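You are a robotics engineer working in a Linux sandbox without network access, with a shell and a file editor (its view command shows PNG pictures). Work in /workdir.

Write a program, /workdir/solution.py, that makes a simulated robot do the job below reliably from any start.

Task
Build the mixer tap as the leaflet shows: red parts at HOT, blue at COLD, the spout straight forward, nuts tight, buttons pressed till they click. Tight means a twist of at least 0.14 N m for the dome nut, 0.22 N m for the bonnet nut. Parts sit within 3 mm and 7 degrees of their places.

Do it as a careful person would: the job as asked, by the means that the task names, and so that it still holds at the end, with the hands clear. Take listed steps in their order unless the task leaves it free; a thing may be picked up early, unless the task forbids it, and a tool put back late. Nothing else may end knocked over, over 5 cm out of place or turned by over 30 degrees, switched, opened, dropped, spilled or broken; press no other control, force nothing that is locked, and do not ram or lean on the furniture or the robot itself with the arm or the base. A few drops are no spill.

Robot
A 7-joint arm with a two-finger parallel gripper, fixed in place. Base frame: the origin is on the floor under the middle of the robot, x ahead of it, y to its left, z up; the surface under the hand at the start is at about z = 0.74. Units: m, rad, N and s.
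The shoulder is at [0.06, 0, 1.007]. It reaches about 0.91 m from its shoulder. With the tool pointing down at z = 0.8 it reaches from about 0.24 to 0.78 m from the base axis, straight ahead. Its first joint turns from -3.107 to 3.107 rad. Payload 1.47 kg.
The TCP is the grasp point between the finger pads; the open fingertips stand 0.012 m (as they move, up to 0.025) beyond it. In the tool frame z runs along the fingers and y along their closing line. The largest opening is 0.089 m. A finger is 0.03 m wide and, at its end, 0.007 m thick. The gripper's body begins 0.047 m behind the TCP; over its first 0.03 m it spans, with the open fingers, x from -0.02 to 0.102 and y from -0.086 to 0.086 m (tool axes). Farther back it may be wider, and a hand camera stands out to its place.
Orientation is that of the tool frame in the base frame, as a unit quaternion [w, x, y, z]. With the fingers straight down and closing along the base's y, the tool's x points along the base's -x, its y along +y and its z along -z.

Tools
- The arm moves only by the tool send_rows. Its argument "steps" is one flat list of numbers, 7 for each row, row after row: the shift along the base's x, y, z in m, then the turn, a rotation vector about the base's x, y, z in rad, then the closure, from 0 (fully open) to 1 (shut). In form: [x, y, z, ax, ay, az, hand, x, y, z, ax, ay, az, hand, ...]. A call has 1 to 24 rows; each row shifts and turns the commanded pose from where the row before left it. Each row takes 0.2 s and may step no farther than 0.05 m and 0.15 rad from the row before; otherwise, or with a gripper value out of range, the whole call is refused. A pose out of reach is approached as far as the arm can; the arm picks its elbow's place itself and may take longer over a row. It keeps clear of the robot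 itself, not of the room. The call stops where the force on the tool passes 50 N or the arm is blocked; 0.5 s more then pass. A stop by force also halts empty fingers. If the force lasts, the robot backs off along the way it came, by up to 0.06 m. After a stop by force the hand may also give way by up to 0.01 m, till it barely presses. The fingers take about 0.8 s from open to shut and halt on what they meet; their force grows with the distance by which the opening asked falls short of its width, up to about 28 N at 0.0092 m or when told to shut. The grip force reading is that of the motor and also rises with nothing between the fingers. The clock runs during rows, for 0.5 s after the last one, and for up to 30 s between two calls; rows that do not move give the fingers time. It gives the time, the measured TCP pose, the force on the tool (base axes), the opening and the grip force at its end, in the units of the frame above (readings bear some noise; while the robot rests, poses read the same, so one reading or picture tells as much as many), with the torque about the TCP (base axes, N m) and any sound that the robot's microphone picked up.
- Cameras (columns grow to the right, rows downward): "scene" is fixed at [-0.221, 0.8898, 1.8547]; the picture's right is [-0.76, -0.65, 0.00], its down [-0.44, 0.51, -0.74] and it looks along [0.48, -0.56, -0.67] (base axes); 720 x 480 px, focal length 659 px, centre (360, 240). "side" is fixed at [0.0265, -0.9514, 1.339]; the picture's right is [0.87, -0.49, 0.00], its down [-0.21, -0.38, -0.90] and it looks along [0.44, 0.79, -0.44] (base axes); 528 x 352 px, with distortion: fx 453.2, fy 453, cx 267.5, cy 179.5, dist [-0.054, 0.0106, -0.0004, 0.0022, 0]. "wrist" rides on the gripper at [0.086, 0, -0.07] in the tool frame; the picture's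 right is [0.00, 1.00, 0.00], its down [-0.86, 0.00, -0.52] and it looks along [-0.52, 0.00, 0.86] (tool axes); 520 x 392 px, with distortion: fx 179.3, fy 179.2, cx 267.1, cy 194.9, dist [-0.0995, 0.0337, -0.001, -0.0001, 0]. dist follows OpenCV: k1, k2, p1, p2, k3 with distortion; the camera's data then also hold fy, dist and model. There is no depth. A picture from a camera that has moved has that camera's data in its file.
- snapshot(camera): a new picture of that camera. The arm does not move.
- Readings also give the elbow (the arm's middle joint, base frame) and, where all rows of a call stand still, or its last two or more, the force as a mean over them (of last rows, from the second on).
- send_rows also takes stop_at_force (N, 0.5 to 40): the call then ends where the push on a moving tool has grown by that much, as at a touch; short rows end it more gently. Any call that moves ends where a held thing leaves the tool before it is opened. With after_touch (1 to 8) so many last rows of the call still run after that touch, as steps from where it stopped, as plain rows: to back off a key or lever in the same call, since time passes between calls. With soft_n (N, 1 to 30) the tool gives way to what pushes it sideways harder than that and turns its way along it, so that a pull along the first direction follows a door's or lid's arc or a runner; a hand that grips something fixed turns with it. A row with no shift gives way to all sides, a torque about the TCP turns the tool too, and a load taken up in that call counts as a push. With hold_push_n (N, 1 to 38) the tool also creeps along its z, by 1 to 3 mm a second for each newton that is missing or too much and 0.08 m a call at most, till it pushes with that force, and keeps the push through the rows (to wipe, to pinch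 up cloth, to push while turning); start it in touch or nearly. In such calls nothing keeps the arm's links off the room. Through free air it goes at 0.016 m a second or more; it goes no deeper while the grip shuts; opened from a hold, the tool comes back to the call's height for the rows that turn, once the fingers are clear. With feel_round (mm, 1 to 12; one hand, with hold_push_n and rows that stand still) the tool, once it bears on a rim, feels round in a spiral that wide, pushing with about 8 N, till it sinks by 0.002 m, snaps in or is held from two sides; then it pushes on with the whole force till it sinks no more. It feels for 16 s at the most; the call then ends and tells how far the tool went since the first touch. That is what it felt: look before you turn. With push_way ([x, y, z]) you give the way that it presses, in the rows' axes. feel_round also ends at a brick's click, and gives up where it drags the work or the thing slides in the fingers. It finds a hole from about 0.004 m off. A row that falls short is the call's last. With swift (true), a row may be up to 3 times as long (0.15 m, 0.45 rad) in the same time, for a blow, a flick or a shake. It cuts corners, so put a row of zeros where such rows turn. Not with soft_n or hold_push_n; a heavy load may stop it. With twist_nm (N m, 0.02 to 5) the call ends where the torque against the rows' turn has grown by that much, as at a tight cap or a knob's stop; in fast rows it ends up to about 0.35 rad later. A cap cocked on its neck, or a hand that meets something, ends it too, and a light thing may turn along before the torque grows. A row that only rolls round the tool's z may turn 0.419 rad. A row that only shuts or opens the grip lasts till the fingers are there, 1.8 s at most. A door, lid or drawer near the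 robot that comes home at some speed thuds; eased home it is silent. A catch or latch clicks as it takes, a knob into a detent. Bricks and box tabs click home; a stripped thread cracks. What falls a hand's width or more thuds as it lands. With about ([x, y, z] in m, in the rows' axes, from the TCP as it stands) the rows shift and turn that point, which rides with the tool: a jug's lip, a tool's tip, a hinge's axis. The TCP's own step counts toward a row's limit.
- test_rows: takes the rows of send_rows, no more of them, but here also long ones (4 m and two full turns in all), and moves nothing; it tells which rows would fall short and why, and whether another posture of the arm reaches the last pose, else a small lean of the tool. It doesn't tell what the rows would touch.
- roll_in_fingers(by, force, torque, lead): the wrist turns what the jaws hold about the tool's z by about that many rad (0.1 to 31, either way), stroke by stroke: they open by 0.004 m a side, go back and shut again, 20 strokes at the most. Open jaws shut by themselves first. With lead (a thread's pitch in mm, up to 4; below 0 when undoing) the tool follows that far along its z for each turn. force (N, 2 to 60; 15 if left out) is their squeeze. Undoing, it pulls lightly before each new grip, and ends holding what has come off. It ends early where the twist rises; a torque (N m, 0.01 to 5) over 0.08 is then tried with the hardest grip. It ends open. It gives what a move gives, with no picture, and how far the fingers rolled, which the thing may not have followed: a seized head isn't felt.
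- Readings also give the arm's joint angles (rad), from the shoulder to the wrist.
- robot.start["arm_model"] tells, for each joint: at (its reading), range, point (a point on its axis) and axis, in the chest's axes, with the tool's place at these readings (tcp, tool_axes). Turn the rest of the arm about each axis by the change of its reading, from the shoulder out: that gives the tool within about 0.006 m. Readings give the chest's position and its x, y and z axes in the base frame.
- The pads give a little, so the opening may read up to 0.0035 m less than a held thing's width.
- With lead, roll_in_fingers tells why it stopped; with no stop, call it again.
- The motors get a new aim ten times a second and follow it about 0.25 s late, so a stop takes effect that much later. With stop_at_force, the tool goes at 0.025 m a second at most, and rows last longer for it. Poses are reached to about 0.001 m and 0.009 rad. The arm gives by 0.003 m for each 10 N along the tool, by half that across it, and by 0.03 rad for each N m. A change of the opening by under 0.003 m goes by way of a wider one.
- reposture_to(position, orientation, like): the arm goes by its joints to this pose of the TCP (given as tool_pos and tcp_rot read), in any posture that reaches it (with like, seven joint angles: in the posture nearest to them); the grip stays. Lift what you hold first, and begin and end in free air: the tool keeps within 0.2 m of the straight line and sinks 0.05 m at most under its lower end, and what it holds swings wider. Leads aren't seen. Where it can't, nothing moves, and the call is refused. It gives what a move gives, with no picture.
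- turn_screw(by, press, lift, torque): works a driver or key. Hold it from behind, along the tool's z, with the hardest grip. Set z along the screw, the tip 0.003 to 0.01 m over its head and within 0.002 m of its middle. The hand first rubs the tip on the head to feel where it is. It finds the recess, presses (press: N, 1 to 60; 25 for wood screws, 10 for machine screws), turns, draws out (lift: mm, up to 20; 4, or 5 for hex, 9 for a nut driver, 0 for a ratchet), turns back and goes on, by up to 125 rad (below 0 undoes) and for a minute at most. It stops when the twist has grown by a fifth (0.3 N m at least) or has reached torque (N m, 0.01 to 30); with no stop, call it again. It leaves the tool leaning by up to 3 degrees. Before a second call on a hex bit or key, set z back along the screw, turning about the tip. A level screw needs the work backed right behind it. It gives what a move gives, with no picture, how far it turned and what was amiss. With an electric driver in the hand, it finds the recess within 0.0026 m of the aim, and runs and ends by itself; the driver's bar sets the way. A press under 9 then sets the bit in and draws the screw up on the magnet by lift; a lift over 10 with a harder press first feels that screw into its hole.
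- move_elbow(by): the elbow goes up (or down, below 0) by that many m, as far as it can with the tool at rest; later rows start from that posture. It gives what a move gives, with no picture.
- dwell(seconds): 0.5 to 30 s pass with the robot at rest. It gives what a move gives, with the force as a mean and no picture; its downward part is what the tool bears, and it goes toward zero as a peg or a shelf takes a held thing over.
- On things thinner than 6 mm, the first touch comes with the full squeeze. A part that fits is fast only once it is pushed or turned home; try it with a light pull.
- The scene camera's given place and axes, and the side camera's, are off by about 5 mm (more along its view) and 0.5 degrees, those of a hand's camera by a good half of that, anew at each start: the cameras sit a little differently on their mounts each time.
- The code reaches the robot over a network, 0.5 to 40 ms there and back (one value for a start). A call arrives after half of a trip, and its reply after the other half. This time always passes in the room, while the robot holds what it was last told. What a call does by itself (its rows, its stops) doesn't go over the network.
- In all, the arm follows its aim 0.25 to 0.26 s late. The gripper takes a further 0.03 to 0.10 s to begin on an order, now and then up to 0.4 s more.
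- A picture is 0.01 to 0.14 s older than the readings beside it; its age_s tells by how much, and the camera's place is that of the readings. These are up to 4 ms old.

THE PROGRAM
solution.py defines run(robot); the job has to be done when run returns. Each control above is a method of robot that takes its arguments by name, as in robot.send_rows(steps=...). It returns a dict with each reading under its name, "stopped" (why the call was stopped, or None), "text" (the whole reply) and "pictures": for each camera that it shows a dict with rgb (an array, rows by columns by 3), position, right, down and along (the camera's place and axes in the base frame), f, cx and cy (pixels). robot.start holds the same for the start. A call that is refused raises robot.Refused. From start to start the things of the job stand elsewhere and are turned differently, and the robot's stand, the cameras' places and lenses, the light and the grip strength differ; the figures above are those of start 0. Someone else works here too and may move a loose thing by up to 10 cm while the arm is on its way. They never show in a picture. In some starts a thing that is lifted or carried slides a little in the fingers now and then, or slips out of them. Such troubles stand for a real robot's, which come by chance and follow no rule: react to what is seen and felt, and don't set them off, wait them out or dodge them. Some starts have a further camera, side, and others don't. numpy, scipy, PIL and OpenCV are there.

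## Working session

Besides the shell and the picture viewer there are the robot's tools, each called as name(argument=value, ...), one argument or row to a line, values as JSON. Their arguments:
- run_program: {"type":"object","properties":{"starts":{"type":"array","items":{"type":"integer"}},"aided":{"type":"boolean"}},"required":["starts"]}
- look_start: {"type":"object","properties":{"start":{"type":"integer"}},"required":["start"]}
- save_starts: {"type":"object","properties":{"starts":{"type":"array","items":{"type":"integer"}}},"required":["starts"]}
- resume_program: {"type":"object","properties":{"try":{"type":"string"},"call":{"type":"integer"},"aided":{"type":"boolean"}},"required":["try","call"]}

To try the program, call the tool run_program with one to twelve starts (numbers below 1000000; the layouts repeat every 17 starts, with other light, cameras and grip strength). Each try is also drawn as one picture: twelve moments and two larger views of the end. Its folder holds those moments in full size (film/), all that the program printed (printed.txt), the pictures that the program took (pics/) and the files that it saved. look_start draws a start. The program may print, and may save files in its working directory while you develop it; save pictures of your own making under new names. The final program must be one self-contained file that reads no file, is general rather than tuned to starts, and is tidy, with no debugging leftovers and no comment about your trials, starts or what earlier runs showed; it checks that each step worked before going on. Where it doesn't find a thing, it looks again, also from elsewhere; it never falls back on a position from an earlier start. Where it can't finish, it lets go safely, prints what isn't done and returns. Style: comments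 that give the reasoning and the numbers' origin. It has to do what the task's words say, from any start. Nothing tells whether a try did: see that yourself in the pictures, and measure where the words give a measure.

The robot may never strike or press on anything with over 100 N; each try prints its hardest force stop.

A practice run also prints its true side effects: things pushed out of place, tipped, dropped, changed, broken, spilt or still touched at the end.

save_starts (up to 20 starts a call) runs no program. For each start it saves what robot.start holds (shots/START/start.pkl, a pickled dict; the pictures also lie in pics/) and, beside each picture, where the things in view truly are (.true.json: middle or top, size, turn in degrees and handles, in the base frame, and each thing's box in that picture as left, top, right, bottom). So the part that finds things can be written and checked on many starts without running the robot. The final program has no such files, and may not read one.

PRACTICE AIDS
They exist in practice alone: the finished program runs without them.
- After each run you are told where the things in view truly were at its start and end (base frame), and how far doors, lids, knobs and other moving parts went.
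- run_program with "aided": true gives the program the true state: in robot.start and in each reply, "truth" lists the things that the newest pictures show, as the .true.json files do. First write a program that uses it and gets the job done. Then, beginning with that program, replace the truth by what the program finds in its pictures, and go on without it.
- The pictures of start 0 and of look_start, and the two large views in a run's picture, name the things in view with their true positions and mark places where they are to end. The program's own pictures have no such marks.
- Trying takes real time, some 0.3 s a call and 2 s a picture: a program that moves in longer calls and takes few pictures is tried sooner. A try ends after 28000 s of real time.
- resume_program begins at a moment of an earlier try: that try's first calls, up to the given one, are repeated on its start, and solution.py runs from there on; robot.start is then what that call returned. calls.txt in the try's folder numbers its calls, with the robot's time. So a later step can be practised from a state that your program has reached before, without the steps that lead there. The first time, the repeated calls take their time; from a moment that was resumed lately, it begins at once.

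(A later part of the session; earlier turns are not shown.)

```bash
cd /workdir/w; sed -n 58,108p src/c_parts.py; cat src/d_see.py
```

```text
    width=0.037, tips=0.002, catch=0.860, rest=0.816, push=4)
SPOUT = Kind(
    "spout", 0.0183, 0.034,
    [("mirror", lathe((18.3, 0), (18.3, 34))), ("chrome", lathe((18.3, 34))), ("mirror", lathe((11.3, 34))),
     ("mirror", lathe((10.5, 0), (10.5, 13), x=150)),
     *[("chrome", piece) for piece in tube(8, (17, 17), (45, 17), (136, 39), (146, 36), (150, 27), (150, 12))]],
    [lathe((18.3, 34)), lathe((11.3, 34))], [lathe((11.3, 0))],
    width=0.016, tips=0.007, catch=0.855, rest=0.826, push=5)
DOME = Kind(
    "dome nut", 0.016, 0.021,
    [("mirror", lathe((16, 0), (16, 13))), ("chrome", lathe((16, 13), (14.5, 18), (8.8, 20.1), (3, 21)))],
    [], [lathe((16, 0)), lathe((9.3, 0))],
    width=0.032, tips=0.006, catch=0.872, rest=0.8696, push=4)
CARTRIDGES = [Kind(
    f"{colour} cartridge", 0.0108, 0.074,
    [(colour, lathe((10.8, 0), (10.8, 33))), ("brass", lathe((10.8, 33), (10.8, 37.5))),
     ("brass", lathe((4, 37.5), (3.5, 73.5)))], [lathe((10.8, 37.5)), lathe((3.5, 73.5))], [],
    width=0.008, tips=0.050, catch=0.833, rest=0.808, push=5) for colour in ("red", "blue")]
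BONNET = Kind(
    "bonnet nut", 0.0194, 0.026, [("brass", lathe((19, 0), (19, 25), (18.8, 26)))],
    [lathe((18.8, 26)), lathe((4.9, 26))], [lathe((19, 0)), lathe((16.6, 0))],
    width=0.0385, tips=0.008, catch=0.833, rest=0.8284, push=5)
BELL = Kind(
    "bell cover", 0.0245, 0.030,
    [("mirror", lathe((24.6, 0), (22.8, 27))), ("chrome", lathe((22.8, 27), (22.3, 29), (5.3, 30)))],
    [lathe((22.3, 29)), lathe((5.3, 30))], [lathe((24.5, 0)), lathe((21.9, 0))],
    width=0.049, tips=0.008, catch=0.850, rest=0.824, push=5)
HANDLE = Kind(
    "handle", 0.0255, 0.020,
    [("black", np.vstack([lobes(z, bevel, wing - 60, wing + 60) for z, bevel in ((0, 0), (17.5, 0), (19, 1))]
                         + [lathe((1, 0), (1, 20))])) for wing in (0, 120, 240)],
    [lobes(19, 1), lathe((4.2, 19.5))], [lobes(0), lathe((5.4, 0))],
    width=0.0427, tips=0.004, catch=STEM_TOP, rest=0.854, push=9)
BUTTONS = [Kind(
    f"{colour} button", 0.009, 0.012, [(colour, lathe((8.6, 0), (8.8, 11.2), (7, 12)))],
    [lathe((8.7, 11.4))], [lathe((8.6, 0)), lathe((4.7, 0))],
    width=0.018, tips=0.003, catch=STEM_TOP, rest=0.8745, push=6) for colour in ("red", "blue")]
# Not parts of the tap, but in the way: the wooden block, and the leaflet from its lower edge.
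BLOCK = Kind("wooden block", 0.065, 0.022, [("wood", cuboid((-60, 60), (-25, 25), (0, 22)))])
LEAFLET = Kind("leaflet", 0.21, 0.265,
               [("any", np.vstack([cuboid([x], (-210, 210), [z]) for x, z in ((0, 0), (158, 265))]))])

LEAFLET_SLOPE = 265 / 158
LEAFLET_STAND = cuboid([193], (-210, 210), [0])
CARTRIDGE_BODY = 0.0375   # the coloured part; above it is the stem
STEM_RADIUS = 0.004
SPOUT_LENGTH = 0.161      # from the hub's axis to the far side of the nozzle
SPOUT_HOLD = 0.040        # held on its tube, near its centre of mass: by the hub it swings down
TUBE_HEIGHT = 0.017       # of the tube's middle there
# One pad lies on a wing's tip and the other across the two other wings, so the hole is off centre.
HANDLE_OFFSET = 0.0055
# ---------------------------------------------------------------------------------------------
# Finding the parts
# ---------------------------------------------------------------------------------------------

CELL = 0.002
CHART_LEVEL = TABLE + 0.015   # half way up most parts, so that the views agree on where they are


class Chart:
    """A picture redrawn as the table from above, as votes for each colour.

    A vote is positive where the colour shows, negative where bare table does, and nil where the
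    table is hidden. Near and steep parts of the view count most, as they have the most pixels.
    """

    def __init__(self, view, tap):
        self.tap, self.eye = tap, view.eye
        points = grid(tap.point(np.mean(TABLE_U), 0, CHART_LEVEL), tap.yaw,
                      (np.ptp(TABLE_U) / 2 + 0.2, TABLE_V + 0.2), CELL)
        self.corner = tap.local(points[0, 0])[:2]
        density = (view.eye[2] - TABLE) * 0.31 ** 2 / np.linalg.norm(points - view.eye, axis=2) ** 3
        table = np.array([tap.point(u, v, TABLE) for u in TABLE_U for v in (-TABLE_V, TABLE_V)])
        on_table = cv2.erode(self.fill(np.zeros(density.shape, np.uint8), table, 1), np.ones((13, 13)))
        self.weight = np.float32(np.minimum(density, 1.5) * (density > 0.12) * view.shows(points) * on_table)

        tones = view.tones(points, self.weight > 0)
        bare = np.float32((self.weight > 0) & (abs(tones[..., :2]) < 0.07).all(-1))
        for _ in range(3):   # the table's own tone nearby, ever more strictly from bare table alone
            sums = np.dstack([tones * bare[..., None], bare])
            local = cv2.blur(sums, (61, 61)) + 0.05 * np.float32(cv2.mean(sums)) / (bare.mean() + 1e-6)
            relative = tones - local[..., :3] / (local[..., 3:] + 1e-6)
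            bare = likeness(relative, "table") * (self.weight > 0)
        votes = {"any": 1 - 2 * bare, "mirror": 0.5 - 0.7 * bare,   # chrome sides mirror the table
                 "hole": np.tanh(1 - 5 * relative[..., 2])}
        for colour in COLOURS.keys() - {"table"}:
            votes[colour] = (1.3 * likeness(relative, colour) - 0.3) * (1 - bare) - bare
        self.percent = {colour: np.int8(100 * image) for colour, image in votes.items()}   # to save memory

    def votes(self, colour, window=np.s_[:]):
        return self.percent[colour][window] * self.weight[window] / 100

    def shadow(self, points):
        """Where the points show in the chart, as column and row."""
        drop = np.maximum(self.eye[2] - points[..., 2:], 0.02)
        seen = self.eye + (points - self.eye) * (self.eye[2] - CHART_LEVEL) / drop
        return ((self.tap.local(seen)[..., :2] - self.corner) / CELL)[..., ::-1]

    def fill(self, image, points, value, origin=0):
        hull = cv2.convexHull(np.int32(np.round(16 * (self.shadow(points) - origin))))
        return cv2.fillConvexPoly(image, hull, value, cv2.LINE_8, 4)

    def cover(self, clouds, margin):
        """Takes the votes away from where known things show."""
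        hidden = np.zeros(self.weight.shape, np.uint8)
        for points in clouds:
            self.fill(hidden, points, 1)
        self.weight[cv2.dilate(hidden, np.ones((2 * margin + 1,) * 2)) > 0] = 0

    def match(self, pieces, reach):
        """Votes for these pieces, and the most there could be, for shifts of up to `reach` cells."""
        result = np.zeros((2, 2 * reach + 1, 2 * reach + 1), np.float32)
        shadow = self.shadow(np.vstack([points for _, points in pieces]))
        low = np.maximum(np.floor(shadow.min(0)), reach).astype(int)
        high = np.minimum(np.ceil(shadow.max(0)) + 1, np.array(self.weight.shape[::-1]) - reach).astype(int)
        window = np.s_[low[1] - reach:high[1] + reach, low[0] - reach:high[0] + reach]
        if (high <= low).any() or not self.weight[window].any():
            return result
        colours = list(dict.fromkeys(colour for colour, _ in pieces))
        labels = np.zeros((high - low)[::-1], np.uint8)
        for colour, points in pieces:
            self.fill(labels, points, 1 + colours.index(colour), low)
        for label, colour in enumerate(colours, 1):
            result[0] += cv2.matchTemplate(self.votes(colour, window), np.float32(labels == label), cv2.TM_CCORR)
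        result[1] = cv2.matchTemplate(self.weight[window], np.float32(labels > 0), cv2.TM_CCORR)
        return result


def match(part, charts, reach):
    """Shifts the part by up to `reach` to where it has most votes.

    Returns those votes, their share of the most there could be, and the shifted part.
    """
    cells, pieces = round(reach / CELL), part.pieces()
    votes, most = sum(chart.match(pieces, cells) for chart in charts)
    best = np.unravel_index(votes.argmax(), votes.shape)
    shift = about_z(charts[0].tap.yaw).apply([*(np.array(best) - cells) * CELL, 0])
    return votes[best], votes[best] / (most[best] + 1e-6), part.moved(shift, Rot.identity())


def find_leaflet(charts, views):
    """Its sheet is matched anywhere behind the tap, then fitted by its lower corners' edges."""
    tap = charts[0].tap
    _, share, rough = max((match(standing(LEAFLET, tap.point(0.17, 0, TABLE), tap.yaw + turn), charts, 0.12)
                           for turn in np.radians(np.arange(-21, 22, 3))), key=lambda result: result[0])
    if share < 0.4:   # the leaflet gives 0.7 or more, bare table -1
        return None
    left, right, left_top, right_top = LEAFLET.pieces[0][1]
    ends = ((left, right), (left, (left + left_top) / 2), (right, (right + right_top) / 2))
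    points = np.vstack([np.linspace(a, b, 30) for a, b in ends])
    ways = np.repeat([b - a for a, b in ends], 30, 0)

    def placed(numbers):
        return standing(LEAFLET, at_height(numbers, TABLE), numbers[2])

    numbers, _ = fit_outline(views, lambda n, _: (placed(n).point(points), placed(n).frame.apply(ways)),
                             [*rough.foot[:2], rough.yaw], (6, 3, 2))
    say('leaflet', share, _, tap.local(placed(numbers).foot), np.degrees(numbers[2] - tap.yaw))  #D
    return placed(numbers)


@lru_cache(None)
def poses(kind):
    """The ways a thing can rest on the table, with its first piece over the origin."""
    def turns(span, step):
        return np.radians(np.arange(0, span, step))

    yaws = {SPOUT: turns(360, 5), HANDLE: turns(120, 10), BLOCK: turns(180, 5)}.get(kind, [0.0])
    found = [standing(kind, TABLE * UP, yaw) for yaw in yaws]
    if kind is SPOUT:
        found += [laid(kind, np.zeros(3), yaw, spin) for yaw in yaws for spin in (-SPOUT_SPIN, SPOUT_SPIN)]
        found += [resting(kind, np.zeros(3), Rot.from_euler("ZYX", [yaw, -SPOUT_PITCH, np.pi])) for yaw in yaws]
    elif kind is not BLOCK:   # which end of a short part is which only a close look tells
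        yaws = turns(360, 10) if kind in CARTRIDGES else turns(180, 15)
        spins = (np.pi, 0) if kind is HANDLE else (np.pi,)   # on two wings or on one
        found += [laid(kind, np.zeros(3), yaw, spin) for yaw in yaws for spin in spins]
    return [part.moved(-at_height(part.middles[0], 0), Rot.identity()) for part in found]


def standing_out(charts, colour):
    """The mean over the charts of the votes in favour of a colour."""
    votes = sum(np.maximum(chart.votes(colour), 0) for chart in charts)
    return votes / (sum(chart.weight for chart in charts) + 0.05)


def spots(charts, least):
    """Places where something not yet covered stands out from the table by at least that much."""
    blurred = cv2.GaussianBlur(standing_out(charts, "any"), (0, 0), 3.5)
    cells = np.argwhere((blurred > least) & (blurred == cv2.dilate(blurred, np.ones((11, 11)))))
    return [charts[0].tap.point(*(charts[0].corner + cell * CELL), 0) for cell in cells]


def find_things(charts, wanted):
    """Explains what stands out from the table by the wanted kinds.

    Returns the things found, and the places of whatever else stands out.
    """
    tap, corner = charts[0].tap, charts[0].corner

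    def cells(points):
        return tuple(np.int32((tap.local(points)[..., :2] - corner) / CELL).T)

    def explain(spot):
        """For each kind, its votes and best pose there. Parts mostly stand, so that wins a tie."""
        best = {kind: (0, None) for kind in wanted}
        for kind in best:
            along = np.arange(0, SPOUT_LENGTH, 0.025) if kind is SPOUT else [0]   # where on it the spot is
            for pose, x in product(poses(kind), along) if shown[kind.colour][cells(spot)] > 0.15 else ():
                place = spot - x * heading(pose.yaw)
                if shown["any"][cells(place + pose.middles)].min() > 0.25:
                    votes, share, part = match(pose.moved(place, Rot.identity()), charts, 0.014)
                    votes *= 1 if part.upright else 0.9
                    if share > 0.15 and votes > best[kind][0]:   # true matches have 0.3 or more
                        best[kind] = (votes, part)
        return *max(best.values(), key=lambda result: result[0]), best, spot

    # The best explanation goes first and takes its votes along, so that none is counted twice.
    shown = {colour: cv2.dilate(standing_out(charts, colour), np.ones((9, 9))) for colour in charts[0].percent}
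    queue, things = [explain(spot) for spot in spots(charts, 0.22)], []
    while queue:
        queue.sort(key=lambda entry: entry[0])
        votes, part, best, spot = queue.pop()
        if votes < 15:   # a button seen just once, from afar, has more
            break
        if match(part, charts, 0)[0] < 0.85 * votes:
            queue.append(explain(spot))
            continue
        things.append((best, spot))
        for chart in charts:
            chart.cover([points for _, points in part.pieces()], 2)
    # Ring and dome nut look much alike from afar; that there is just one of each settles it.
    votes = np.reshape([[best[kind][0] for kind in wanted] for best, _ in things], (-1, len(wanted)))
    named = {i: things[i][0][wanted[j]][1] for i, j in zip(*linear_sum_assignment(-np.log1p(votes)))
             if votes[i, j] > 0}
    for i, part in named.items(): part.score = (things[i][0][part.kind][0], match(part, charts, 0)[1]); part.second = max((v / part.score[0], k.name[:4]) for k, (v, _) in [*things[i][0].items(), (LEAFLET, (0, 0))] if k is not part.kind)  #D
    return list(named.values()), [spot for i, (_, spot) in enumerate(things) if i not in named] + spots(charts, 0.5)


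def outline_of(part, eye):
    """Where the part should show edges from there: its silhouette and the rims that face the eye.

    Returns points and the outline's direction at each, in the part's own axes.
    """
    eye = part.frame.inv().apply(eye - part.foot)
    sight = Rot.align_vectors([UP], [part.kind.pieces[0][1].mean(0) - eye])[0]

    def flat(points):
        seen = sight.apply(points - eye)
        return seen[:, :2] / seen[:, 2:] * np.linalg.norm(eye)

    def dotted(loop):
        loop = np.vstack([loop, loop[:1]])
        length = np.cumsum([0, *np.linalg.norm(np.diff(loop, axis=0), axis=1)])
        marks = np.arange(0, length[-1], 0.0012)
        here, ahead = (np.column_stack([np.interp(marks + by, length, x) for x in loop.T]) for by in (0, 1e-4))
        return np.hstack([here, (ahead - here) / 1e-4])

    def inside(points, loop):
        corners = flat(loop)
        sides = np.roll(corners, -1, 0) - corners
        normals = sides[:, ::-1] * [1, -1] / (np.linalg.norm(sides, axis=1, keepdims=True) + 1e-12)
        return (flat(points) @ normals.T - (corners * normals).sum(1) < 1e-4).all(1)

    loops = [points[cv2.convexHull(np.float32(1000 * flat(points)), returnPoints=False)[:, 0]]
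             for colour, points in part.kind.pieces if colour != "hole"]
    found = []
    for i, loop in enumerate(loops):
        dots = dotted(loop)
        # Step just outside the piece: where another one goes on from there, no edge shows.
        outside = dots[:, :3] + 0.02 * (dots[:, :3] - loop.mean(0))
        found.append(dots[~np.any([inside(outside, other) & (j != i) for j, other in enumerate(loops)], 0)])
    rims = part.kind.top_rims if eye[2] > part.kind.height + 0.02 else part.kind.foot_rims if eye[2] < -0.02 else ()
    return np.hsplit(np.vstack(found + [dotted(rim) for rim in rims]), 2)


def fit_part(part, view, axes, pivot, spans, spreads):
    """Fits a part to the picture's edges by two shifts and a turn about `pivot`, along and about
    the three `axes`. They are searched for within `spans`, and likelier within `spreads`.

    Returns the part and the share of its outline that lies on edges.
    """
    points, ways = outline_of(part, view.eye)
    points, ways = part.point(points) - pivot, part.frame.apply(ways)
    in_sight = view.shows(points + pivot)
    if in_sight.mean() < 0.4:
        return part, 0.0
    points, ways = points[in_sight], ways[in_sight]

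    def outline(numbers, _=None):
        turn = Rot.from_rotvec(numbers[2] * axes[2])
        return pivot + turn.apply(points) + numbers[:2] @ axes[:2], turn.apply(ways)

    steps = 0.0006, 0.0006, 0.001 / np.linalg.norm(points, axis=1).max()   # under a pixel each
    a, b, turns = (np.arange(-(span // step), span // step + 1) * step for span, step in zip(spans, steps))
    shifts, trials = np.array(list(product(a, b))), []
    for turn in turns:
        turned, turned_ways = outline(np.array([0, 0, turn]))
        numbers = np.column_stack([shifts, np.full(len(shifts), turn)])
        merit = (view.support(turned + (shifts @ axes[:2])[:, None], turned_ways)
                 - 0.02 * np.log1p(np.square(numbers / spreads)).sum(1))
        trials.append((merit.max(), numbers[merit.argmax()]))
    numbers, share = fit_outline([view], outline, max(trials, key=lambda trial: trial[0])[1], (1.5, 1.2),
                                 1 / np.array(spreads))
    turn = Rot.from_rotvec(numbers[2] * axes[2])
    return part.moved(pivot - turn.apply(pivot) + numbers[:2] @ axes[:2], turn), share


def fit_on_table(part, view):
    """From a place that is right to a few mm."""
    turn = 0.07 if part.kind is SPOUT else 0.2 if part.lying or part.kind is HANDLE else 0
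    return fit_part(part, view, np.eye(3), part.middles.mean(0), (0.005, 0.005, turn),
                    (0.005, 0.005, turn + 1e-4))


def evidence(part, view):
    """The pixels of the part's outline that edges follow count for it, the others against it."""
    points, ways = outline_of(part, view.eye)
    points, ways = part.point(points), part.frame.apply(ways)
    once = np.unique(np.round(view.project(points)), axis=0, return_index=True)[1]
    once = once[view.shows(points[once])]
    return len(once) and len(once) * (view.support(points[None, once], ways[once])[0] - 0.3)


def bore_is_chamfered(handle, view):
    """A handle's ends look alike but for a chamfer round the hole of its underside. There the tone
    differs from the face's by 0.12 or more of what the hole's does; on top by 0.08 at most."""
    def rim(numbers, _):
        points, outward = circle(at_height(numbers, TABLE + 0.0195), numbers[2], 32)
        return points, np.cross(UP, outward)

    middle = fit_outline([view], rim, [*handle.foot[:2], 0.0048], (2, 1.5, 1.2))[0][:2]
    rings = np.array([rim([*middle, radius], view)[0] for radius in (0.002, 0.0056, 0.008)])
    hole, chamfer, face = view.sample(np.log(view.rgb.mean(2) + 4), view.project(rings))
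    return np.mean(abs(face - chamfer)) > 0.1 * np.median(face - hole)


def find_pose(part, chart, view):
    """Tries all the ways that a part which may have tumbled can rest about there."""
    kind = part.kind
    rough = [match(pose.moved(at_height(part.middles.mean(0) - pose.middles.mean(0), 0), Rot.identity()),
                   [chart], 0.03) for pose in poses(kind)]
    rivals = [pose for *_, pose in sorted(rough, key=lambda result: -result[0])]
    trials = [p for p in rivals if not p.lying][:4 if kind is SPOUT else 1] + [p for p in rivals if p.lying][:4]
    if kind in (DOME, BONNET, BELL, *BUTTONS):
        trials += [trial.flipped() for trial in trials]

    def merit(trial):
        # Highlights on a standing dome nut pass for edges: by up to 5 for those of a lying one and 17
        # for the rim of its hole. The true edges give at least 16 and 30.
        doubt = 0 if kind is not DOME or trial.upright else 10 if trial.lying else 22
        return evidence(trial, view) + 0.3 * match(trial, [chart], 0)[0] - doubt

    best = max((fit_on_table(trial, view)[0] for trial in trials), key=merit)
    if kind is HANDLE and best.upright and bore_is_chamfered(best, view):
        return best.flipped()
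    # On its side a short part's ends are hard to tell apart. A wrong guess shows once it stands.
    if kind not in (SPOUT, *CARTRIDGES) and best.lying and part.lying and best.axis @ part.axis < 0:
        return best.flipped()
    return best


def fit_in_hand(part, view, point, frame):
    """Between the pads a part can slide two ways and swing about their closing line."""
    return fit_part(part, view, frame.apply(np.eye(3)[[0, 2, 1]]), point, (0.012, 0.02, 0.15),
                    (0.001, 0.001, 0.015))
```

```bash
cd /workdir/w; sed -n 1,300p src/e_job.py
```

```text
# ---------------------------------------------------------------------------------------------
# The job
# ---------------------------------------------------------------------------------------------

@dataclass(frozen=True)
class Thread:
    turn: float    # from resting on the thread to tight
    twist: float   # a good half more than the task asks for, in N m
    seat: float    # height of the nut's foot when it is tight


PITCH = 0.0015
THREADS = {DOME: Thread(37.5, 0.24, 0.861), BONNET: Thread(19.0, 0.34, 0.824)}
CLEAR_HEIGHT = 0.955   # with the TCP there, the fingertips are 0.04 over the finished tap
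TRAVEL_ROOM = 0.015
SLIDE_ROOM = 0.025   # a part may have slid down the pads by nearly this much
# Along u and v; from these places each part of the table is seen steeply at least twice.
SURVEY_STOPS = [(-0.13, 0.36), (-0.13, 0.12), (-0.13, -0.12), (-0.13, -0.36), (0.15, -0.42), (0.12, -0.24),
                (0.08, 0), (0.12, 0.24), (0.15, 0.42)]
TRIES = 8


class Job:
    def __init__(self, robot):
        self.robot, self.arm = robot, Arm(robot)
        self.mount = np.zeros(6)
        self.tap, self.leaflet, self.hot_side = None, None, 1
        self.fixed = []    # solids of the tap and the wall
        self.strays = []   # solids of what stands out from the table but is nothing known
        self.shunned = []  # solids that keep the hand from coming again the way that it met something
        self.loose = []    # things on the table
        self.fitted = []   # parts on the tap
        self.held = None   # the Grasp in force
        self.at_hand = None    # the kind of part that the hand last went for
        self.doubts = set()
        self.tumbled = set()   # kinds that gave trouble, and so may no longer stand on their feet

    # ----- moving -----

    def solids(self, but=None):
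        things = [self.leaflet, *self.loose, *self.fitted]
        known = [s for thing in things if thing is not but for s in thing.solids]
        return self.fixed + self.strays + self.shunned + known

    def go(self, point, frame):
        """Goes there by the lowest way that keeps the hand and what it holds clear of everything."""
        arm = self.arm
        opening = self.held.width if self.held else max(arm.opening, FULL_OPENING * (1 - arm.closure))
        skin = hand_skin(round(opening, 3))
        if self.held:
            skin = np.vstack([skin, self.held.in_tool().skin()])
        # Any loose thing may have been moved, so the tallest of them could be anywhere.
        tops = [TABLE + kind.height for kind in (*self.wanted(), BLOCK)]
        tops += [thing.cloud[:, 2].max() for thing in self.loose]
        solids = self.solids() + [solid(point, 0, (2, 2), max(tops))]
        for height in np.arange(min(arm.aim[2], point[2], 1.05), 1.06, 0.015):
            legs = arm.path(point, frame, height)
            if all(clearance(p + f.apply(skin), solids) >= TRAVEL_ROOM for p, f in legs[1]):
                return arm.follow(legs)
        raise Trouble("there is no free way for the hand")

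    def travel(self, point, frame):
        """The elbow drifts aside as the hand rolls, until a joint would come to its end. So the empty
        hand first goes high over the tap, if need be, where the arm's posture can be put right."""
        joints = self.arm.reading["joint angles"]
        leaning = frame.apply(UP)[2] > -0.7
        if not self.held and (abs(joints[2]) > (0.5 if leaning else 1.0) or abs(joints[4]) > 2):
            high = self.tap.point(-0.05, 0, 1.05)
            with suppress(Trouble):   # with the wrist flipped over it gets only part of the way
                self.go(high, tool_frame(azimuth(high)))
            say('elbow', self.arm.reading['joint angles'], self.arm.position)  #D
            self.arm.repose(high, tool_frame(azimuth(high)))
            say('  ->', self.arm.reading['joint angles'], self.arm.position - high)  #D
        self.go(point, frame)

    # ----- looking -----

    def view_of(self, picture):
        arm = self.arm
        return View(picture, self.mount, [] if self.held else [
            arm.position + arm.frame.apply(list(product(*box))) for box in finger_boxes(arm.opening)])

    def look(self):
        return self.view_of(self.robot.snapshot(camera="wrist")["pictures"]["wrist"])

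    def look_down_at(self, point, height=0.31):
        """A picture with the point in the clear upper half, as nearly from above as the arm can."""
        for lean in sorted(np.arange(-0.3, 1.05, 0.1), key=lambda lean: abs(lean - 0.21)):
            frame = tool_frame(azimuth(point), lean)
            eye = at_height(point, TABLE + height) - height * np.tan(lean - 0.2) * heading(azimuth(point))
            place = eye - frame.apply([0.086, 0, -0.07])
            if reachable(place, frame) and clearance(
                    place + frame.apply(hand_skin(FULL_OPENING)), self.solids()) > TRAVEL_ROOM:
                self.arm.set_opening(FULL_OPENING)
                self.travel(place, frame)
                return self.look()
        return None

    def find_tap(self):
        """Finds the tap body, calibrates the hand's camera on it and reads where HOT is."""
        rough = spot_board([View(picture) for picture in self.robot.start["pictures"].values()])
        for _ in range(3):
            side = np.sign(self.arm.roll)
            # First from the front, for the labels; then from close above with the hand rolled.
            self.arm.follow(self.arm.path(rough.point(-0.12, 0, 0.98),
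                                          tool_frame(azimuth(rough.middle) - side * 2.6)))
            views = [self.look()]
            for roll in (-1.5, 0, 1.5):
                self.arm.follow(self.arm.path(rough.point(0, 0, 0.92), tool_frame(rough.yaw + side * roll)))
                views.append(self.look())
            rough = spot_board(views[1:])
            tap, mount, share = fit_tap(views, rough)
            say('tap', tap, mount * 1e3, share, read_hot_side(tap, views[0]))  #D
            if share > 0.7:   # a true fit has 0.85 or more
                self.tap, self.mount, self.fixed = tap, mount, tap_solids(tap)
                self.hot_side = read_hot_side(tap, views[0])
                self.leaflet = standing(LEAFLET, tap.point(0.1, 0, TABLE), tap.yaw)   # as near as it may be
                return views
        raise Trouble("the tap body was not found")

    def chart(self, view):
        chart = Chart(view, self.tap)
        chart.cover(tap_clouds(self.tap) + [points for part in self.fitted for _, points in part.pieces()], 2)
        return chart

    def cover_leaflet(self, chart):
        chart.cover([np.vstack([self.leaflet.cloud, self.leaflet.point(LEAFLET_STAND)])], 3)

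    def take_stock(self, views):
        """Finds everything on the table; returns whether all the parts still wanted are there."""
        charts = [self.chart(view) for view in views]
        self.leaflet = find_leaflet(charts, views) or self.leaflet
        for chart in charts:
            self.cover_leaflet(chart)
        self.loose, strays = find_things(charts, self.wanted() + [BLOCK])
        self.strays = [stray_solid(spot) for spot in strays]
        self.told(strays)  #D
        return sum(thing.kind is not BLOCK for thing in self.loose) == len(self.wanted())

    def survey(self, views=()):
        """Looks over the whole table; if a part is missing, it looks again from other places."""
        for scale, height in ((1, 0.31), (1.35, 0.27), (0.65, 0.27)):
            views = list(views)[-len(SURVEY_STOPS):]
            for u, v in SURVEY_STOPS[::1 if self.tap.local(self.arm.aim)[1] > 0 else -1]:
                if view := self.look_down_at(self.tap.point(scale * u, scale * v, TABLE), height):
                    views.append(view)
            if self.take_stock(views):
                return

    def doubt(self, text):
        """A doubt that comes again after a fresh start is put down to the camera."""
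        if text not in self.doubts:
            self.doubts.add(text)
            raise Trouble(text)

    def look_closely(self, part):
        """From just over a part: its exact place, and the solids of anything new round it."""
        view = self.look()
        chart = self.chart(view)
        self.cover_leaflet(chart)
        chart.cover([points for other in self.loose if other is not part for _, points in other.pieces()], 4)
        if part.kind in self.tumbled or not part.upright:
            _, share, found = match(find_pose(part, chart, view), [chart], 0)
        else:
            _, share, found = match(part, [chart], 0.03)
        say('close', part.kind, 'lying' * int(part.lying), 'share %.2f' % share, (1e3 * (found.foot - part.foot)).round(1))  #D
        if share < 0.05:   # bare table gives -1
            raise Trouble(f"the {part.kind} is not where it was")
        found, share = fit_on_table(found, view)
        say('   fit %.2f' % share, (1e3 * (found.foot - part.foot)).round(1), found.axis.round(1), self.off(found))  #D
        if share < 0.4:   # true fits have 0.5 or more
            self.doubt(f"the {part.kind} does not look as it should")
        chart.cover([points for _, points in found.pieces()], 4)
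        return found, [stray_solid(spot) for spot in spots([chart], 0.5)]

    def look_in_hand(self):
        """Small slides between the pads are lost in the picture's error; fitting feels those out."""
        arm = self.arm
        part = self.held.in_tool().moved(arm.position, arm.frame)
        seen, share = fit_in_hand(part, self.look(), arm.position + arm.frame.apply(0.02 * UP), arm.frame)
        slide = arm.frame.inv().apply(seen.foot - part.foot)
        say('in hand', part.kind, (1e3 * slide).round(1), '%.2f' % share, self.off(part))  #D
        if share > 0.4 and (abs(slide[0]) > 0.004 or slide[2] > 0.005):
            self.doubt(f"the {part.kind} has slid in the fingers")

    # ----- taking and putting down -----

    def take(self, part, choose):
        """Looks at the part from over it and takes it with the grasp that `choose(part)` gives."""
        arm, grasp, self.at_hand = self.arm, choose(part), part.kind
        for _ in range(3):
            if grasp is None:
                raise Trouble(f"the hand has no room at the {part.kind}")
            arm.set_opening(grasp.opening)
            self.travel(grasp.backed(HOVER), grasp.frame)
            seen, strays = self.look_closely(part)
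            self.loose[self.loose.index(part)] = seen
            if seen.axis @ part.axis < 0.9 or level_gap(seen.foot, part.foot) > 0.012:
                return False   # that calls for another plan
            part, planned = seen, min(grasp.room(self.solids(but=seen)), ENOUGH_ROOM)
            grasp = min(grasps(part, grasp.lean, grasp.exact),
                        key=lambda g: (g.frame * grasp.frame.inv()).magnitude())
            if grasp.room(self.solids(but=part)) > planned - 0.002:
                break
            grasp = choose(part)
        else:
            raise Trouble(f"no hold on the {part.kind} stayed free")
        if grasp.room(strays) < 0:
            self.doubt(f"something new is beside the {part.kind}")
        # Down to just over the part, then feeling the way: it may have been moved since the look.
        over = part.cloud[:, 2].max() - grasp.point[2] + 0.036
        arm.follow(arm.path(grasp.backed(over + 0.008), grasp.frame))
        arm.feel(grasp.backed(over) - arm.aim)
        arm.follow(arm.path(grasp.backed(over), grasp.frame))
        arm.feel(grasp.point - arm.aim)
        if np.linalg.norm(arm.position - grasp.point) > 0.004:
            arm.shift(grasp.backed(HOVER) - grasp.point)
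            camera = grasp.point + grasp.frame.apply([0.1, 0, -0.05])
            self.shunned.append(solid(camera, 0, (0, 0), camera[2] + 0.01, 0.01, camera[2] - 0.01))
            raise Trouble(f"the hand met something at the {part.kind}")
        arm.grip(0)
        say('grip', part.kind, arm.opening, arm.reading['grasp_force'], ((arm.position - grasp.point) * 1e3).round(1))  #D
        if abs(arm.opening - grasp.width) > 0.0045:
            arm.grip(grasp.opening)
            arm.shift(grasp.backed(HOVER) - grasp.point)
            raise Trouble(f"the fingers did not find the {part.kind}")
        # The pads centre it along their closing line; the other ways it is where the tool found it.
        closing = grasp.frame.apply([0, 1, 0])
        error = arm.position - grasp.point
        self.held = replace(grasp, point=grasp.point + error - closing * (closing @ error))
        self.loose.remove(part)
        if abs(grasp.lean) > 0.1:
            arm.shift(0.025 * UP)
            arm.shift(grasp.backed(HOVER / 2) - grasp.point)
        return True

    def let_go(self):
        self.arm.grip(self.held.opening)
        self.held = None

    def foot_height(self):
        """Of the part in the hand."""
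        return self.arm.position[2] + self.arm.frame.apply(self.held.in_tool().foot)[2]

    def put_down(self, part):
        """Sets what is held on the table, to stand or lie as `part` does."""
        arm, there = self.arm, self.held.carried_to(part)
        self.travel(there.point + SLIDE_ROOM * UP, there.frame)
        arm.feel(-(SLIDE_ROOM + 0.008) * UP, 3)
        say('put', part.kind, 'above %.1f' % (1e3 * (arm.position - there.point)[2]), self.tap.local(part.foot).round(3), part.axis.round(1))  #D
        self.let_go()
        self.loose.append(settled(part))
        arm.shift(0.002 * UP + there.backed(HOVER) - there.point)

    # ----- getting a part ready -----

    def places(self, kind, v):
        """The ways a part may sit on the tap: the leaflet has a wing of each handle towards COLD."""
        if kind is SPOUT:
            yaws = [np.pi]
        elif kind is HANDLE:
            yaws = np.radians([0, 120, 240]) - self.hot_side * np.pi / 2
        else:
            yaws = np.radians(np.arange(0, 360, 10))
        return [standing(kind, self.tap.point(0, v, kind.rest), self.tap.yaw + yaw) for yaw in yaws]

    def finished_solids(self, but):
        """What will be in the way once the whole tap is built."""
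        built = [self.places(kind, v)[0] for kind, v in self.steps()]
        return self.solids(but) + [s for part in built for s in part.solids]

    def free_place(self, grasp, frame):
        """The nearest place to put the part, turned as `frame`, so that the next hold is easy."""
        part, solids = grasp.part, self.finished_solids(but=grasp.part)
        places = grid(self.tap.point(-0.06, 0, TABLE), self.tap.yaw, (0.17, 0.5), 0.035).reshape(-1, 3)
        for place in sorted(places, key=lambda place: level_gap(place, part.foot)):
            if level_gap(place, SHOULDER) > 0.66 or clearance(place + 0.005 * UP, solids) < 0.05:
                continue
            for turn in sorted(np.radians(np.arange(-180, 180, 20)), key=abs):
                there = resting(part.kind, place, about_z(turn + azimuth(place) - azimuth(part.foot)) * frame)
                # After a turn the fingers may stand out under a small part; it then drops a few mm.
                there = there.moved(max(0.0, TABLE - grasp.carried_to(there).lowest()) * UP, Rot.identity())
                u, v, _ = self.tap.local(there.skin()).T
                if (u.min() > TABLE_U[0] + 0.04 and abs(v).max() < TABLE_V - 0.06
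                        and there.cloud[:, 2].min() < TABLE + 0.012 and clearance(there.skin(), solids) > 0.025
                        and grasp.carried_to(there).room(solids) > AMPLE_ROOM):
                    later = next_grasp(settled(there), solids)
                    if later and later.room(solids) > AMPLE_ROOM:
                        return there
        return None

    def move_to_free_place(self, part):
        """Brings a part one step nearer to being ready: within reach, into the open, or upright."""
        def choose(part, least=-0.001):   # at the worst a finger may brush what is beside it
            solids = self.solids(but=part)
            return (not part.upright and next_grasp(part, solids)) or any_grasp(part, solids, least)

        if not choose(part, ENOUGH_ROOM):   # a neighbour may have to make way first
            for other in sorted(self.loose, key=lambda other: level_gap(other.foot, part.foot))[1:5]:
                if other.kind is not BLOCK and choose(other, ENOUGH_ROOM) and any_grasp(
```

```bash
cd /workdir/w; sed -n 300,580p src/e_job.py; cat dev_tail.py drop_tail.py sm.sh
```

```text
                if other.kind is not BLOCK and choose(other, ENOUGH_ROOM) and any_grasp(
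                        part, [s for s in self.solids(but=part) if s not in other.solids]):
                    part = other
                    break
        say('== move', part.kind, self.tap.local(part.foot).round(3), part.axis.round(1))  #D
        if self.take(part, choose):
            grasp = self.held
            for frame in (grasp.righted(), grasp.part.frame):
                if frame and (there := self.free_place(grasp, frame)):
                    return self.put_down(there)
            self.put_down(grasp.part)

    def clear_the_way(self):
        """Moves what the finished tap, and its spout above all, would leave no room to take."""
        for _ in range(len(self.loose)):
            waiting = [part for part in self.loose if part.kind not in (RING, SPOUT, BLOCK)
                       and abs(self.tap.local(part.foot)[1]) < 0.2 and not any(
                g.room(self.finished_solids(but=part)) > 2 * ENOUGH_ROOM for g in grasps(part, 0.0, True))]
            if not waiting:
                return
            self.move_to_free_place(waiting[0])

    def fetch(self, kind, v):
        """Ends with such a part in the hand, upright and held from straight above."""
        for _ in range(16):
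            parts = sorted((part for part in self.loose if part.kind is kind),
                           key=lambda part: level_gap(part.foot, self.tap.point(0, v, 0)))
            if not parts:
                raise Trouble(f"no {kind} was found")
            ready = [part for part in parts if part.upright and next_grasp(part, self.solids(but=part))]
            if not ready:
                self.move_to_free_place(parts[0])
            elif self.take(ready[0], lambda part: next_grasp(part, self.solids(but=part))):
                return
        raise Trouble(f"the {kind} could not be brought to hand")

    # ----- fitting -----

    def lower_onto(self, place):
        """Lowers the held part onto the tap, trying round if it catches on top.

        Returns whether it came to rest at the right height; if not, it is well on but binds.
        """
        arm, kind = self.arm, place.kind
        clear = max(kind.catch, STEM_TOP if kind in (BONNET, BELL) else POST_TOP if kind in (RING, SPOUT) else 0)
        there = self.held.carried_to(place)
        self.travel(there.point + (clear + SLIDE_ROOM - kind.rest) * UP, there.frame)
        self.look_in_hand()
        arm.feel((0.006 - SLIDE_ROOM) * UP, kind.push)
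        # It is least sure how the part sits along the pads, so that way is tried first.
        for x, y in [(0, 0), (0, 0), (1.2, 0), (-1.2, 0), (0, 1), (0, -1), (2.4, 0), (-2.4, 0), (1.5, 1.2),
                     (-1.5, -1.2), (1.5, -1.2), (-1.5, 1.2), (3.6, 0), (-3.6, 0)]:
            aim = there.point + there.frame.apply([0.001 * x, 0.001 * y, 0])
            arm.shift(at_height(aim - arm.position, 0))
            for push in (kind.push, 1.5 * kind.push, 2 * kind.push):
                touched = arm.feel((kind.rest - 0.008 - self.foot_height()) * UP, push)
                height = self.foot_height()
                say('lower', kind, (x, y), push, 'above rest %.1f' % (1e3 * (height - kind.rest)), 'err', ((arm.position - aim) * 1e3).round(1)[:2], arm.reading['ft_force'], arm.heard)  #D
                if height < kind.rest + 0.002:
                    return touched
                if height > kind.catch - 0.002:
                    break
            else:
                return False
            arm.shift(0.004 * UP)
        raise Trouble(f"the {kind} would not go on")

    def press_home(self, place):
        """Presses on a part's top with the fingertips. Returns by how much it then sits too high."""
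        arm, kind = self.arm, place.kind
        # The fingers pass on both sides of the post or the stem.
        gap = 0.028 if kind in (RING, SPOUT) else 0.014 if kind in (BONNET, BELL, HANDLE) else 0.002
        seated = place.point(kind.height * UP) + tip_length(gap) * UP
        start = max(kind.catch + kind.height, POST_TOP) + 0.035
        arm.shift((start - arm.aim[2]) * UP)
        arm.set_opening(gap)
        arm.shift(at_height(seated - arm.aim, 0), 0.01)
        arm.grip(gap)
        arm.feel(seated - 0.005 * UP - arm.position, 2 * kind.push)
        excess = arm.position[2] - seated[2]
        say('pressed', kind, '%.1f' % (1e3 * excess), arm.heard)  #D
        arm.shift((start - arm.aim[2]) * UP)
        return excess

    def take_again(self, grasp, excess=0.0):
        """Takes hold of a part on the tap that sits too high by `excess`."""
        arm = self.arm
        arm.grip(grasp.opening)
        arm.shift(at_height(grasp.point - arm.aim, 0), 0.01)
        arm.feel(grasp.point + excess * UP - arm.position)
        arm.grip(0)
        self.held = grasp

    def turn_nut(self, angle, per_row, twist):
        """Turns clockwise and follows the thread down. Returns the turn and if it was stopped."""
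        arm, count = self.arm, int(np.ceil(angle / per_row))
        before, step = arm.roll, angle / count
        stopped = arm.send([[0, 0, -PITCH * step / (2 * np.pi), 0, 0, -step]] * count, twist_nm=twist)
        say('turn', '%.2f of %.2f' % (arm.roll - before, angle), bool(stopped), arm.reading['moment'], arm.reading['ft_force'], arm.reading['grasp_force'], arm.position[2], arm.heard)  #D
        return arm.roll - before, bool(stopped)

    def wind_back(self, axis, squeeze):
        """Takes a new hold on the nut with the wrist's whole range to turn."""
        arm, width = self.arm, self.held.width
        arm.grip(width + 0.008)
        count = int(np.ceil((arm.roll + ROLL_LIMIT) / 0.41))
        if count > 0:
            arm.send([[0, 0, 0, 0, 0, (arm.roll + ROLL_LIMIT) / count]] * count)
        arm.follow(arm.path(at_height(axis, arm.aim[2]), tool_frame(face_of(arm.aim_frame))))
        arm.grip(width - 0.0092 * squeeze if squeeze < 1 else 0)

    def tighten(self, thread):
        """Turns on slowly with the full grip. Returns the turn and whether the nut is tight."""
        arm, before = self.arm, self.arm.roll
        if not self.turn_nut(1.5, 0.1, 0.6 * thread.twist)[1]:
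            return arm.roll - before, False
        # A stop tells only by how much the twist grew, so the last bit is read step by step.
        # Where the pads slip, they catch again on the nut's next flat.
        for _ in range(40):
            arm.send([[0, 0, 0, 0, 0, -0.03]])
            say('twist', arm.reading['moment'][2], arm.heard)  #D
            if arm.reading["moment"][2] >= thread.twist:
                return arm.roll - before, True
        return arm.roll - before, False

    def screw_down(self, place):
        """Runs the nut down with a light grip, which can't strip it, then tightens it.

        The pads may slip, so the wrist may turn farther than the nut needs, but never less far.
        """
        arm, thread, turned, tight = self.arm, THREADS[place.kind], 0.0, False
        arm.shift(-0.0005 * UP)
        while turned < thread.turn + 25 and not tight:
            turn, met = self.turn_nut(ROLL_LIMIT - arm.roll, 0.41, 0.12)
            turned += turn
            if met or turned > thread.turn + 7:
                self.wind_back(place.foot, 1)
                turn, tight = self.tighten(thread)
                turned += turn
                say('tightened', place.kind, turned, tight)  #D
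            if not tight:
                self.wind_back(place.foot, 0.6)
        if not tight or turned < thread.turn - 6:   # a turn short is 1.5 mm too high
            self.unscrew()
            raise Trouble(f"the {place.kind} " + ("went on askew" if tight else "did not get tight"))

    def unscrew(self):
        """Ends with the nut off its thread and in the fingers."""
        for _ in range(3):
            self.arm.take_over(self.robot.roll_in_fingers(by=-20, force=28, lead=-1000 * PITCH))
            say('unscrew', self.arm.reading['text'])  #D
            if self.arm.opening < self.held.width + 0.002:
                break
        self.arm.grip(0)

    def fit(self, kind, v):
        """One step of the leaflet."""
        arm = self.arm
        say('== fit', kind, v)  #D
        self.fetch(kind, v)
        solids = self.solids()
        choices = [self.held.carried_to(place) for place in self.places(kind, v)]
        if kind in THREADS:   # with the wrist wound back, ready to turn
            grasp = min((g for g in choices if reachable(g.point, g.frame)),
                        key=lambda g: wrap(azimuth(g.point) - face_of(g.frame)))
        else:
            grasp = best_grasp(choices, solids) or max(choices, key=lambda g: g.room(solids))
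        place, arm.heard = grasp.part, ""

        def clicked():
            return kind not in BUTTONS or arm.heard.rfind("snap") > arm.heard.rfind("pop")

        try:
            home = self.lower_onto(place) and clicked()
        except Slip:
            if level_gap(arm.position, grasp.point) > 0.01:
                raise
            home = False   # it may have fallen into its place
        if not home:
            self.let_go()
            excess = self.press_home(place)
            if excess < -0.003:
                raise Trouble(f"the {kind} is not in its place")
            if excess > 0.0025 or not clicked():
                self.take_again(grasp, excess)
                raise Trouble(f"the {kind} sticks")
            if kind in THREADS:
                self.take_again(grasp)
        if kind in THREADS:
            self.screw_down(place)
            place = standing(kind, at_height(place.foot, THREADS[kind].seat))
        if self.held:
            self.let_go()
        self.fitted.append(place)
        arm.shift((CLEAR_HEIGHT - arm.aim[2]) * UP)
        say('released', arm.heard)  #D

    def straighten_spout(self):
        """Tightening drags the spout along; fingers that close on the tube bring it back."""
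        arm = self.arm
        arm.set_opening(0.07)
        self.travel(self.tap.point(-0.11, 0, 0.92), tool_frame(self.tap.yaw))
        touched = arm.feel((0.872 - arm.aim[2]) * UP)
        if not touched:
            arm.grip(SPOUT.width - 0.003)
        found = abs(arm.opening - SPOUT.width) < 0.002
        say('straighten', arm.opening, arm.reading['ft_force'])  #D
        arm.grip(0.035 if found else 0.07)
        arm.shift((CLEAR_HEIGHT - arm.aim[2]) * UP)
        if not found:
            raise Trouble("the spout is not where it should be")

    def steps(self):
        hot, cold = self.hot_side * SEAT_V, -self.hot_side * SEAT_V
        pairs = (CARTRIDGES, [BONNET] * 2, [BELL] * 2, [HANDLE] * 2, BUTTONS)
        return [(RING, 0), (SPOUT, 0), (DOME, 0)] + [step for pair in pairs for step in zip(pair, (hot, cold))]

    def wanted(self):
        return [kind for kind, _ in self.steps()[len(self.fitted):]]

    # ----- the whole job -----

    def empty_hand(self):
        """Puts down what is still held, unless that is fast on the tap."""
        arm = self.arm
        if self.held and arm.opening > self.held.width - 0.005:
            if not arm.feel(max(0.001, STEM_TOP + 0.01 - self.foot_height()) * UP, 25):
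                return self.put_down(self.free_place(self.held, self.held.part.frame) or self.held.part)
            self.let_go()
        self.held = None

    def insist(self, action, *arguments):
        """After each trouble it frees the hand and looks how things lie now, then tries again."""
        self.doubts, self.shunned = set(), []
        for attempt in range(TRIES):
            try:
                if attempt:
                    self.empty_hand()
                    self.survey()
                return action(*arguments)
            except (Trouble, self.robot.Refused) as trouble:
                print(f"Trouble: {trouble}")
                say('TROUBLE', trouble, self.arm.heard)  #D
                self.tumbled.add(self.at_hand)
                last = trouble
        raise Trouble(str(last))

    def build(self):
        self.insist(self.survey, self.find_tap())
        self.insist(self.clear_the_way)
        for kind, v in self.steps():
            self.insist(self.fit, kind, v)
            if kind is DOME:
                self.insist(self.straighten_spout)
        self.insist(self.straighten_spout)   # the hand has since worked close by it

    def give_up(self):
        """Sets down what is held, if need be straight below, and takes the open hand away."""
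        arm = self.arm
        with suppress(Trouble, self.robot.Refused):
            self.empty_hand()
        with suppress(Trouble, self.robot.Refused):
            if self.held:
                arm.feel((TABLE - arm.position[2]) * UP, 3)
                self.let_go()
            arm.feel(max(0.001, CLEAR_HEIGHT - arm.position[2]) * UP)


def run(robot):
    job = Job(robot)
    try:
        job.build()
        print("The tap is built.")
    except (Trouble, robot.Refused) as trouble:
        job.give_up()
        left = ", ".join(map(str, job.wanted())) or "setting the spout straight"
        print(f"Stopped: {trouble}. Not done: {left}.")

# ---- development only ----
import pickle, time, traceback
np.set_printoptions(suppress=True, linewidth=200, precision=4, legacy='1.25')
LOG = []
def say(*a):
    print('[%d]' % len(LOG), *a, file=open('dbg.txt', 'a'))
class Proxy:
    def __init__(s, r): s.r = r; s.start = r.start; s.Refused = r.Refused; s.truth = r.start.get('truth'); s.last = r.start; s.all = []
    def __getattr__(s, name):
        def call(**k):
            r = getattr(s.r, name)(**k)
            who = [f.name for f in traceback.extract_stack()[-4:-1]]
            LOG.append(((name, {a: b for a, b in k.items() if a != 'steps'}, who), r))
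            if 'pictures' in r and r['pictures']: s.truth = r.get('truth'); s.all = [t for t in s.all if not any(u['name'] == t['name'] and level_gap(u['centre'], t['centre']) < .004 for u in s.truth)] + (s.truth or [])
            if 'tool_pos' in r: s.last = r
            t = r['text']
            if 'heard' in t or 'out of reach' in t or (r.get('stopped') and not k.keys() & {'stop_at_force', 'twist_nm'}):
                say('  NOTE', who, [l[:90] for l in t.split('\n') if l.startswith(('heard', 'stopped')) or 'reach' in l])
            return r
        return call
WORD = {RING: 'bear', SPOUT: 'spout', DOME: 'dome', BONNET: 'bonn', BELL: 'bell', HANDLE: 'handle', BLOCK: 'block', **dict.fromkeys(CARTRIDGES, 'cartr'), **dict.fromkeys(BUTTONS, 'butt')}
def off(self, part, truth=None):
    T = [t for t in (truth or self.robot.truth or []) if WORD[part.kind] in t['name']]
    if not T: return ''
    def e(t):
        c = np.array(t['centre']); m = part.point([.0712, 0, .0235] if part.kind is SPOUT else [0, 0, part.kind.height / 2])
        if part.kind is HANDLE and not part.lying: c = c - .0056 * heading(np.radians(t['yaw']))
        return c - m
    t = min(T, key=lambda t: np.linalg.norm(e(t)))
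    return 'TRUE %s tilt %s' % ((1e3 * (self.arm.frame.inv().apply(e(t)) if truth is None else e(t))).round(1), t['tilt'])
def told(self, strays):
    o = []
    for p in self.loose:
        s = off(self, p, self.robot.all) if self.robot.all else ''
        bad = s and (np.abs(np.array(s[6:s.index(']')].split(), float)).max() > (5 if p.kind is not BLOCK else 12) or float(s.split()[-1]) > 10)
        if bad or not p.upright: o.append((str(p.kind), self.tap.local(p.foot).round(3), p.axis.round(1), s))
    say('survey', len(self.loose), 'strays', [self.tap.local(x)[:2].round(3) for x in strays], o); self.robot.all = []
Job.off = off; Job.told = told
_run = run
def run(robot):
    t0 = time.time(); p = Proxy(robot)
    try: _run(p)
    except Exception: say(traceback.format_exc()); raise
    finally:
        import resource; say('END time', p.last['time'], 'wall', time.time() - t0, 'MB', resource.getrusage(0).ru_maxrss // 1024); pickle.dump(LOG, open('log.pkl', 'wb'))

# inject drops during carries
_follow = Arm.follow; DROP = dict(left=4, rng=None, job=None)
def follow(self, legs):
    job = DROP['job']
    if DROP['rng'] is None: DROP['rng'] = np.random.default_rng(int(abs(self.robot.start['joint angles'][0]) * 1e4) + SEED)
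    rng = DROP['rng']; poses = [p for leg in legs for p in leg]
    if job and job.held and self.closure == 1 and DROP['left'] and len(poses) > 7 and job.held.part.kind not in job.tumbled and rng.random() < .33:
        n = rng.integers(3, len(poses)); DROP['left'] -= 1
        _follow(self, [poses[:n - 1]])
        self.set_opening(job.held.width + .02); _follow(self, [poses[n - 2:n + 2]]); self.set_opening(0); self.send(np.zeros((3, 6)))
        say('DROPPED', job.held.part.kind, job.tap.local(poses[n - 1][0]).round(3))
        raise Slip('dropped on purpose')
    return _follow(self, legs)
Arm.follow = follow
_init = Job.__init__
def init(self, robot): _init(self, robot); DROP['job'] = self
Job.__init__ = init
#!/bin/bash
cd /workdir/runs
for d in $1_*; do echo "## $d: $(tail -1 $d/printed.txt | cut -c1-150) $(grep END $d/dbg.txt | cut -c1-22)"; grep -E "${2:-DROPPED|TROUBLE|Traceback|Error|== move.*\[[^]]*0\.[0-9]? *\]$|== move.*-1\. *\]$}" $d/dbg.txt | sed -E 's/ +/ /g; s/heard: //g' | cut -c1-${3:-110}; done
```

```bash
cd /workdir/w; nproc; cp -r src src_v5; cat ed.py; cat fake.py | head -80; ls ../runs | tail -20; tail -5 ../runs/031_start206/calls.txt; grep -n "left the tool" ../runs/031_start20*/calls.txt | cut -c1-250
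```

```text
2
def edit(name, *pairs):
    p='/workdir/w/src/'+name+'.py'; s=open(p).read()
    for a,b in zip(pairs[::2],pairs[1::2]):
        assert s.count(a)==1,(name,s.count(a),a)
        s=s.replace(a,b)
    open(p,'w').write(s)
# kinematic planning test
from dv import *
import time,traceback
KN={k.name:k for k in [RING,SPOUT,DOME,*CARTRIDGES,BONNET,BELL,HANDLE,*BUTTONS,BLOCK,LEAFLET]}
LAY=pickle.load(open('lay.pkl','rb')); MSG=[]
S.say=lambda *a: MSG.append(' '.join(map(str,a)))
S.print=lambda *a: None
stretch=lambda p,f: np.linalg.norm(posture(p,f)[0])
class R:
    Refused=KeyError
    def __init__(s): s.p=np.array([.44,-.15,1.1]); s.f=tool_frame(0.); s.j7=azimuth(s.p); s.o=.0885; s.start=s.rd(); s.n=0; s.worst=(1,'')
    def rd(s):
        x,y,z,w=s.f.as_quat(); return dict(tool_pos=s.p.copy(),tcp_rot=[w,x,y,z],opening=s.o,text='',stopped=None,grasp_force=0,ft_force=0,**{'joint angles':[0,0,0,0,0,0,s.j7]})
    def send_rows(s,steps,**k):
        J=s.job
        for r in np.reshape(steps,(-1,7)):
            assert np.linalg.norm(r[:3])<=.05 and (np.linalg.norm(r[3:6])<=.15 or abs(r[3:5]).max()<1e-9), r
            s.p=s.p+r[:3]; s.f=Rot.from_rotvec(r[3:6])*s.f; s.j7+=wrap(posture(s.p,s.f)[2]-s.j7); s.o=max(.0885*(1-r[6]),J.w if r[6]==1 else 0); s.n+=1
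            sk=s.p+s.f.apply(hand_skin(round(s.o,3)))
            c=clearance(sk,J.solids(but=J.target)); who=[f.name for f in traceback.extract_stack()[-6:-2]]
            if c<s.worst[0] and 'straighten_spout' not in who: s.worst=(round(c,4),who,str(J.target and J.target.kind))
            if stretch(s.p,s.f)>.652 or abs(s.j7)>3.0 or posture(s.p,s.f)[1][0]<-.4: raise Trouble("LIMIT %.3f %.2f %.2f %s"%(stretch(s.p,s.f),s.j7,posture(s.p,s.f)[1][0],who))
        return s.rd()
class J(Job):
    target=None; w=0
    def survey(s,v=()): 
        if s.arm.aim[2]<.95: s.arm.shift((.95-s.arm.aim[2])*UP) if stretch(at_height(s.arm.aim,.95),s.arm.aim_frame)<.645 else None
    def look_closely(s,p): s.target=p; return p,[]
    def look_in_hand(s): pass
    def lower_onto(s,place):
        g=s.held.carried_to(place); s.travel(g.point+(.882+.025-place.kind.rest)*UP,g.frame); s.target=None; s.arm.heard='snap'; return True
    def screw_down(s,p): pass
    def straighten_spout(s): pass
    def put_down(s,p):
        a=s.arm; f=a.feel; a.feel=lambda by,force=5: f(-SLIDE_ROOM*UP); n=len(s.loose); g=s.arm.shift
        s.loose=Hook(s.loose); s.loose.j=s
        try: Job.put_down(s,p)
        finally: a.feel=f; s.loose=list(s.loose)
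class Hook(list):
    def append(s,x): s.j.target=x; list.append(s,x)
_g=Arm.grip
def grip(a,o):
    if o==0: a.robot.job.w=a.robot.job.gw
    _g(a,o)
Arm.grip=grip
_r=Grasp.backed
def make(name):
    mid,yaw,P=LAY[name]; r=R(); j=J(r); r.job=j; j.tap=Tap(mid,yaw); j.fixed=tap_solids(j.tap)
    P=[Part(KN[k],f,Rot.from_quat(q)) for k,f,q in P]; j.leaflet=[p for p in P if p.kind is LEAFLET][0]; j.loose=[p for p in P if p.kind is not LEAFLET]
    def b(g,by): j.gw=g.width; return _r(g,by)
    Grasp.backed=b
    return j
def summary(name,j,t0,res):
    print(name,res,'rows',j.robot.n,'cpu %.0f'%(time.time()-t0),'worst',j.robot.worst if j.robot.worst[0]<.003 else '','moves',[m[8:] for m in MSG if m.startswith('== move')][:8],{m[:110] for m in MSG if 'TROUBLE' in m} or '',flush=True)
if __name__=='__main__':
  for name in (sys.argv[1:] or LAY):
    MSG.clear(); j=make(name); t0=time.time(); j.find_tap=lambda: ()
    try: j.build(); res='ok'
    except Trouble as e: res='FAIL %s'%e
    summary(name,j,t0,res)
026_start48
026_start49
026_start50
026_start51
030_start40
030_start42
030_start43
030_start52
030_start53
030_start54
030_start55
030_start56
031_start200
031_start201
031_start202
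031_start203
031_start204
031_start205
031_start206
031_start207
566 902.7 s send_rows
567 902.7 s snapshot
568 903.8 s send_rows
569 903.8 s snapshot
570 919.6 s send_rows
```

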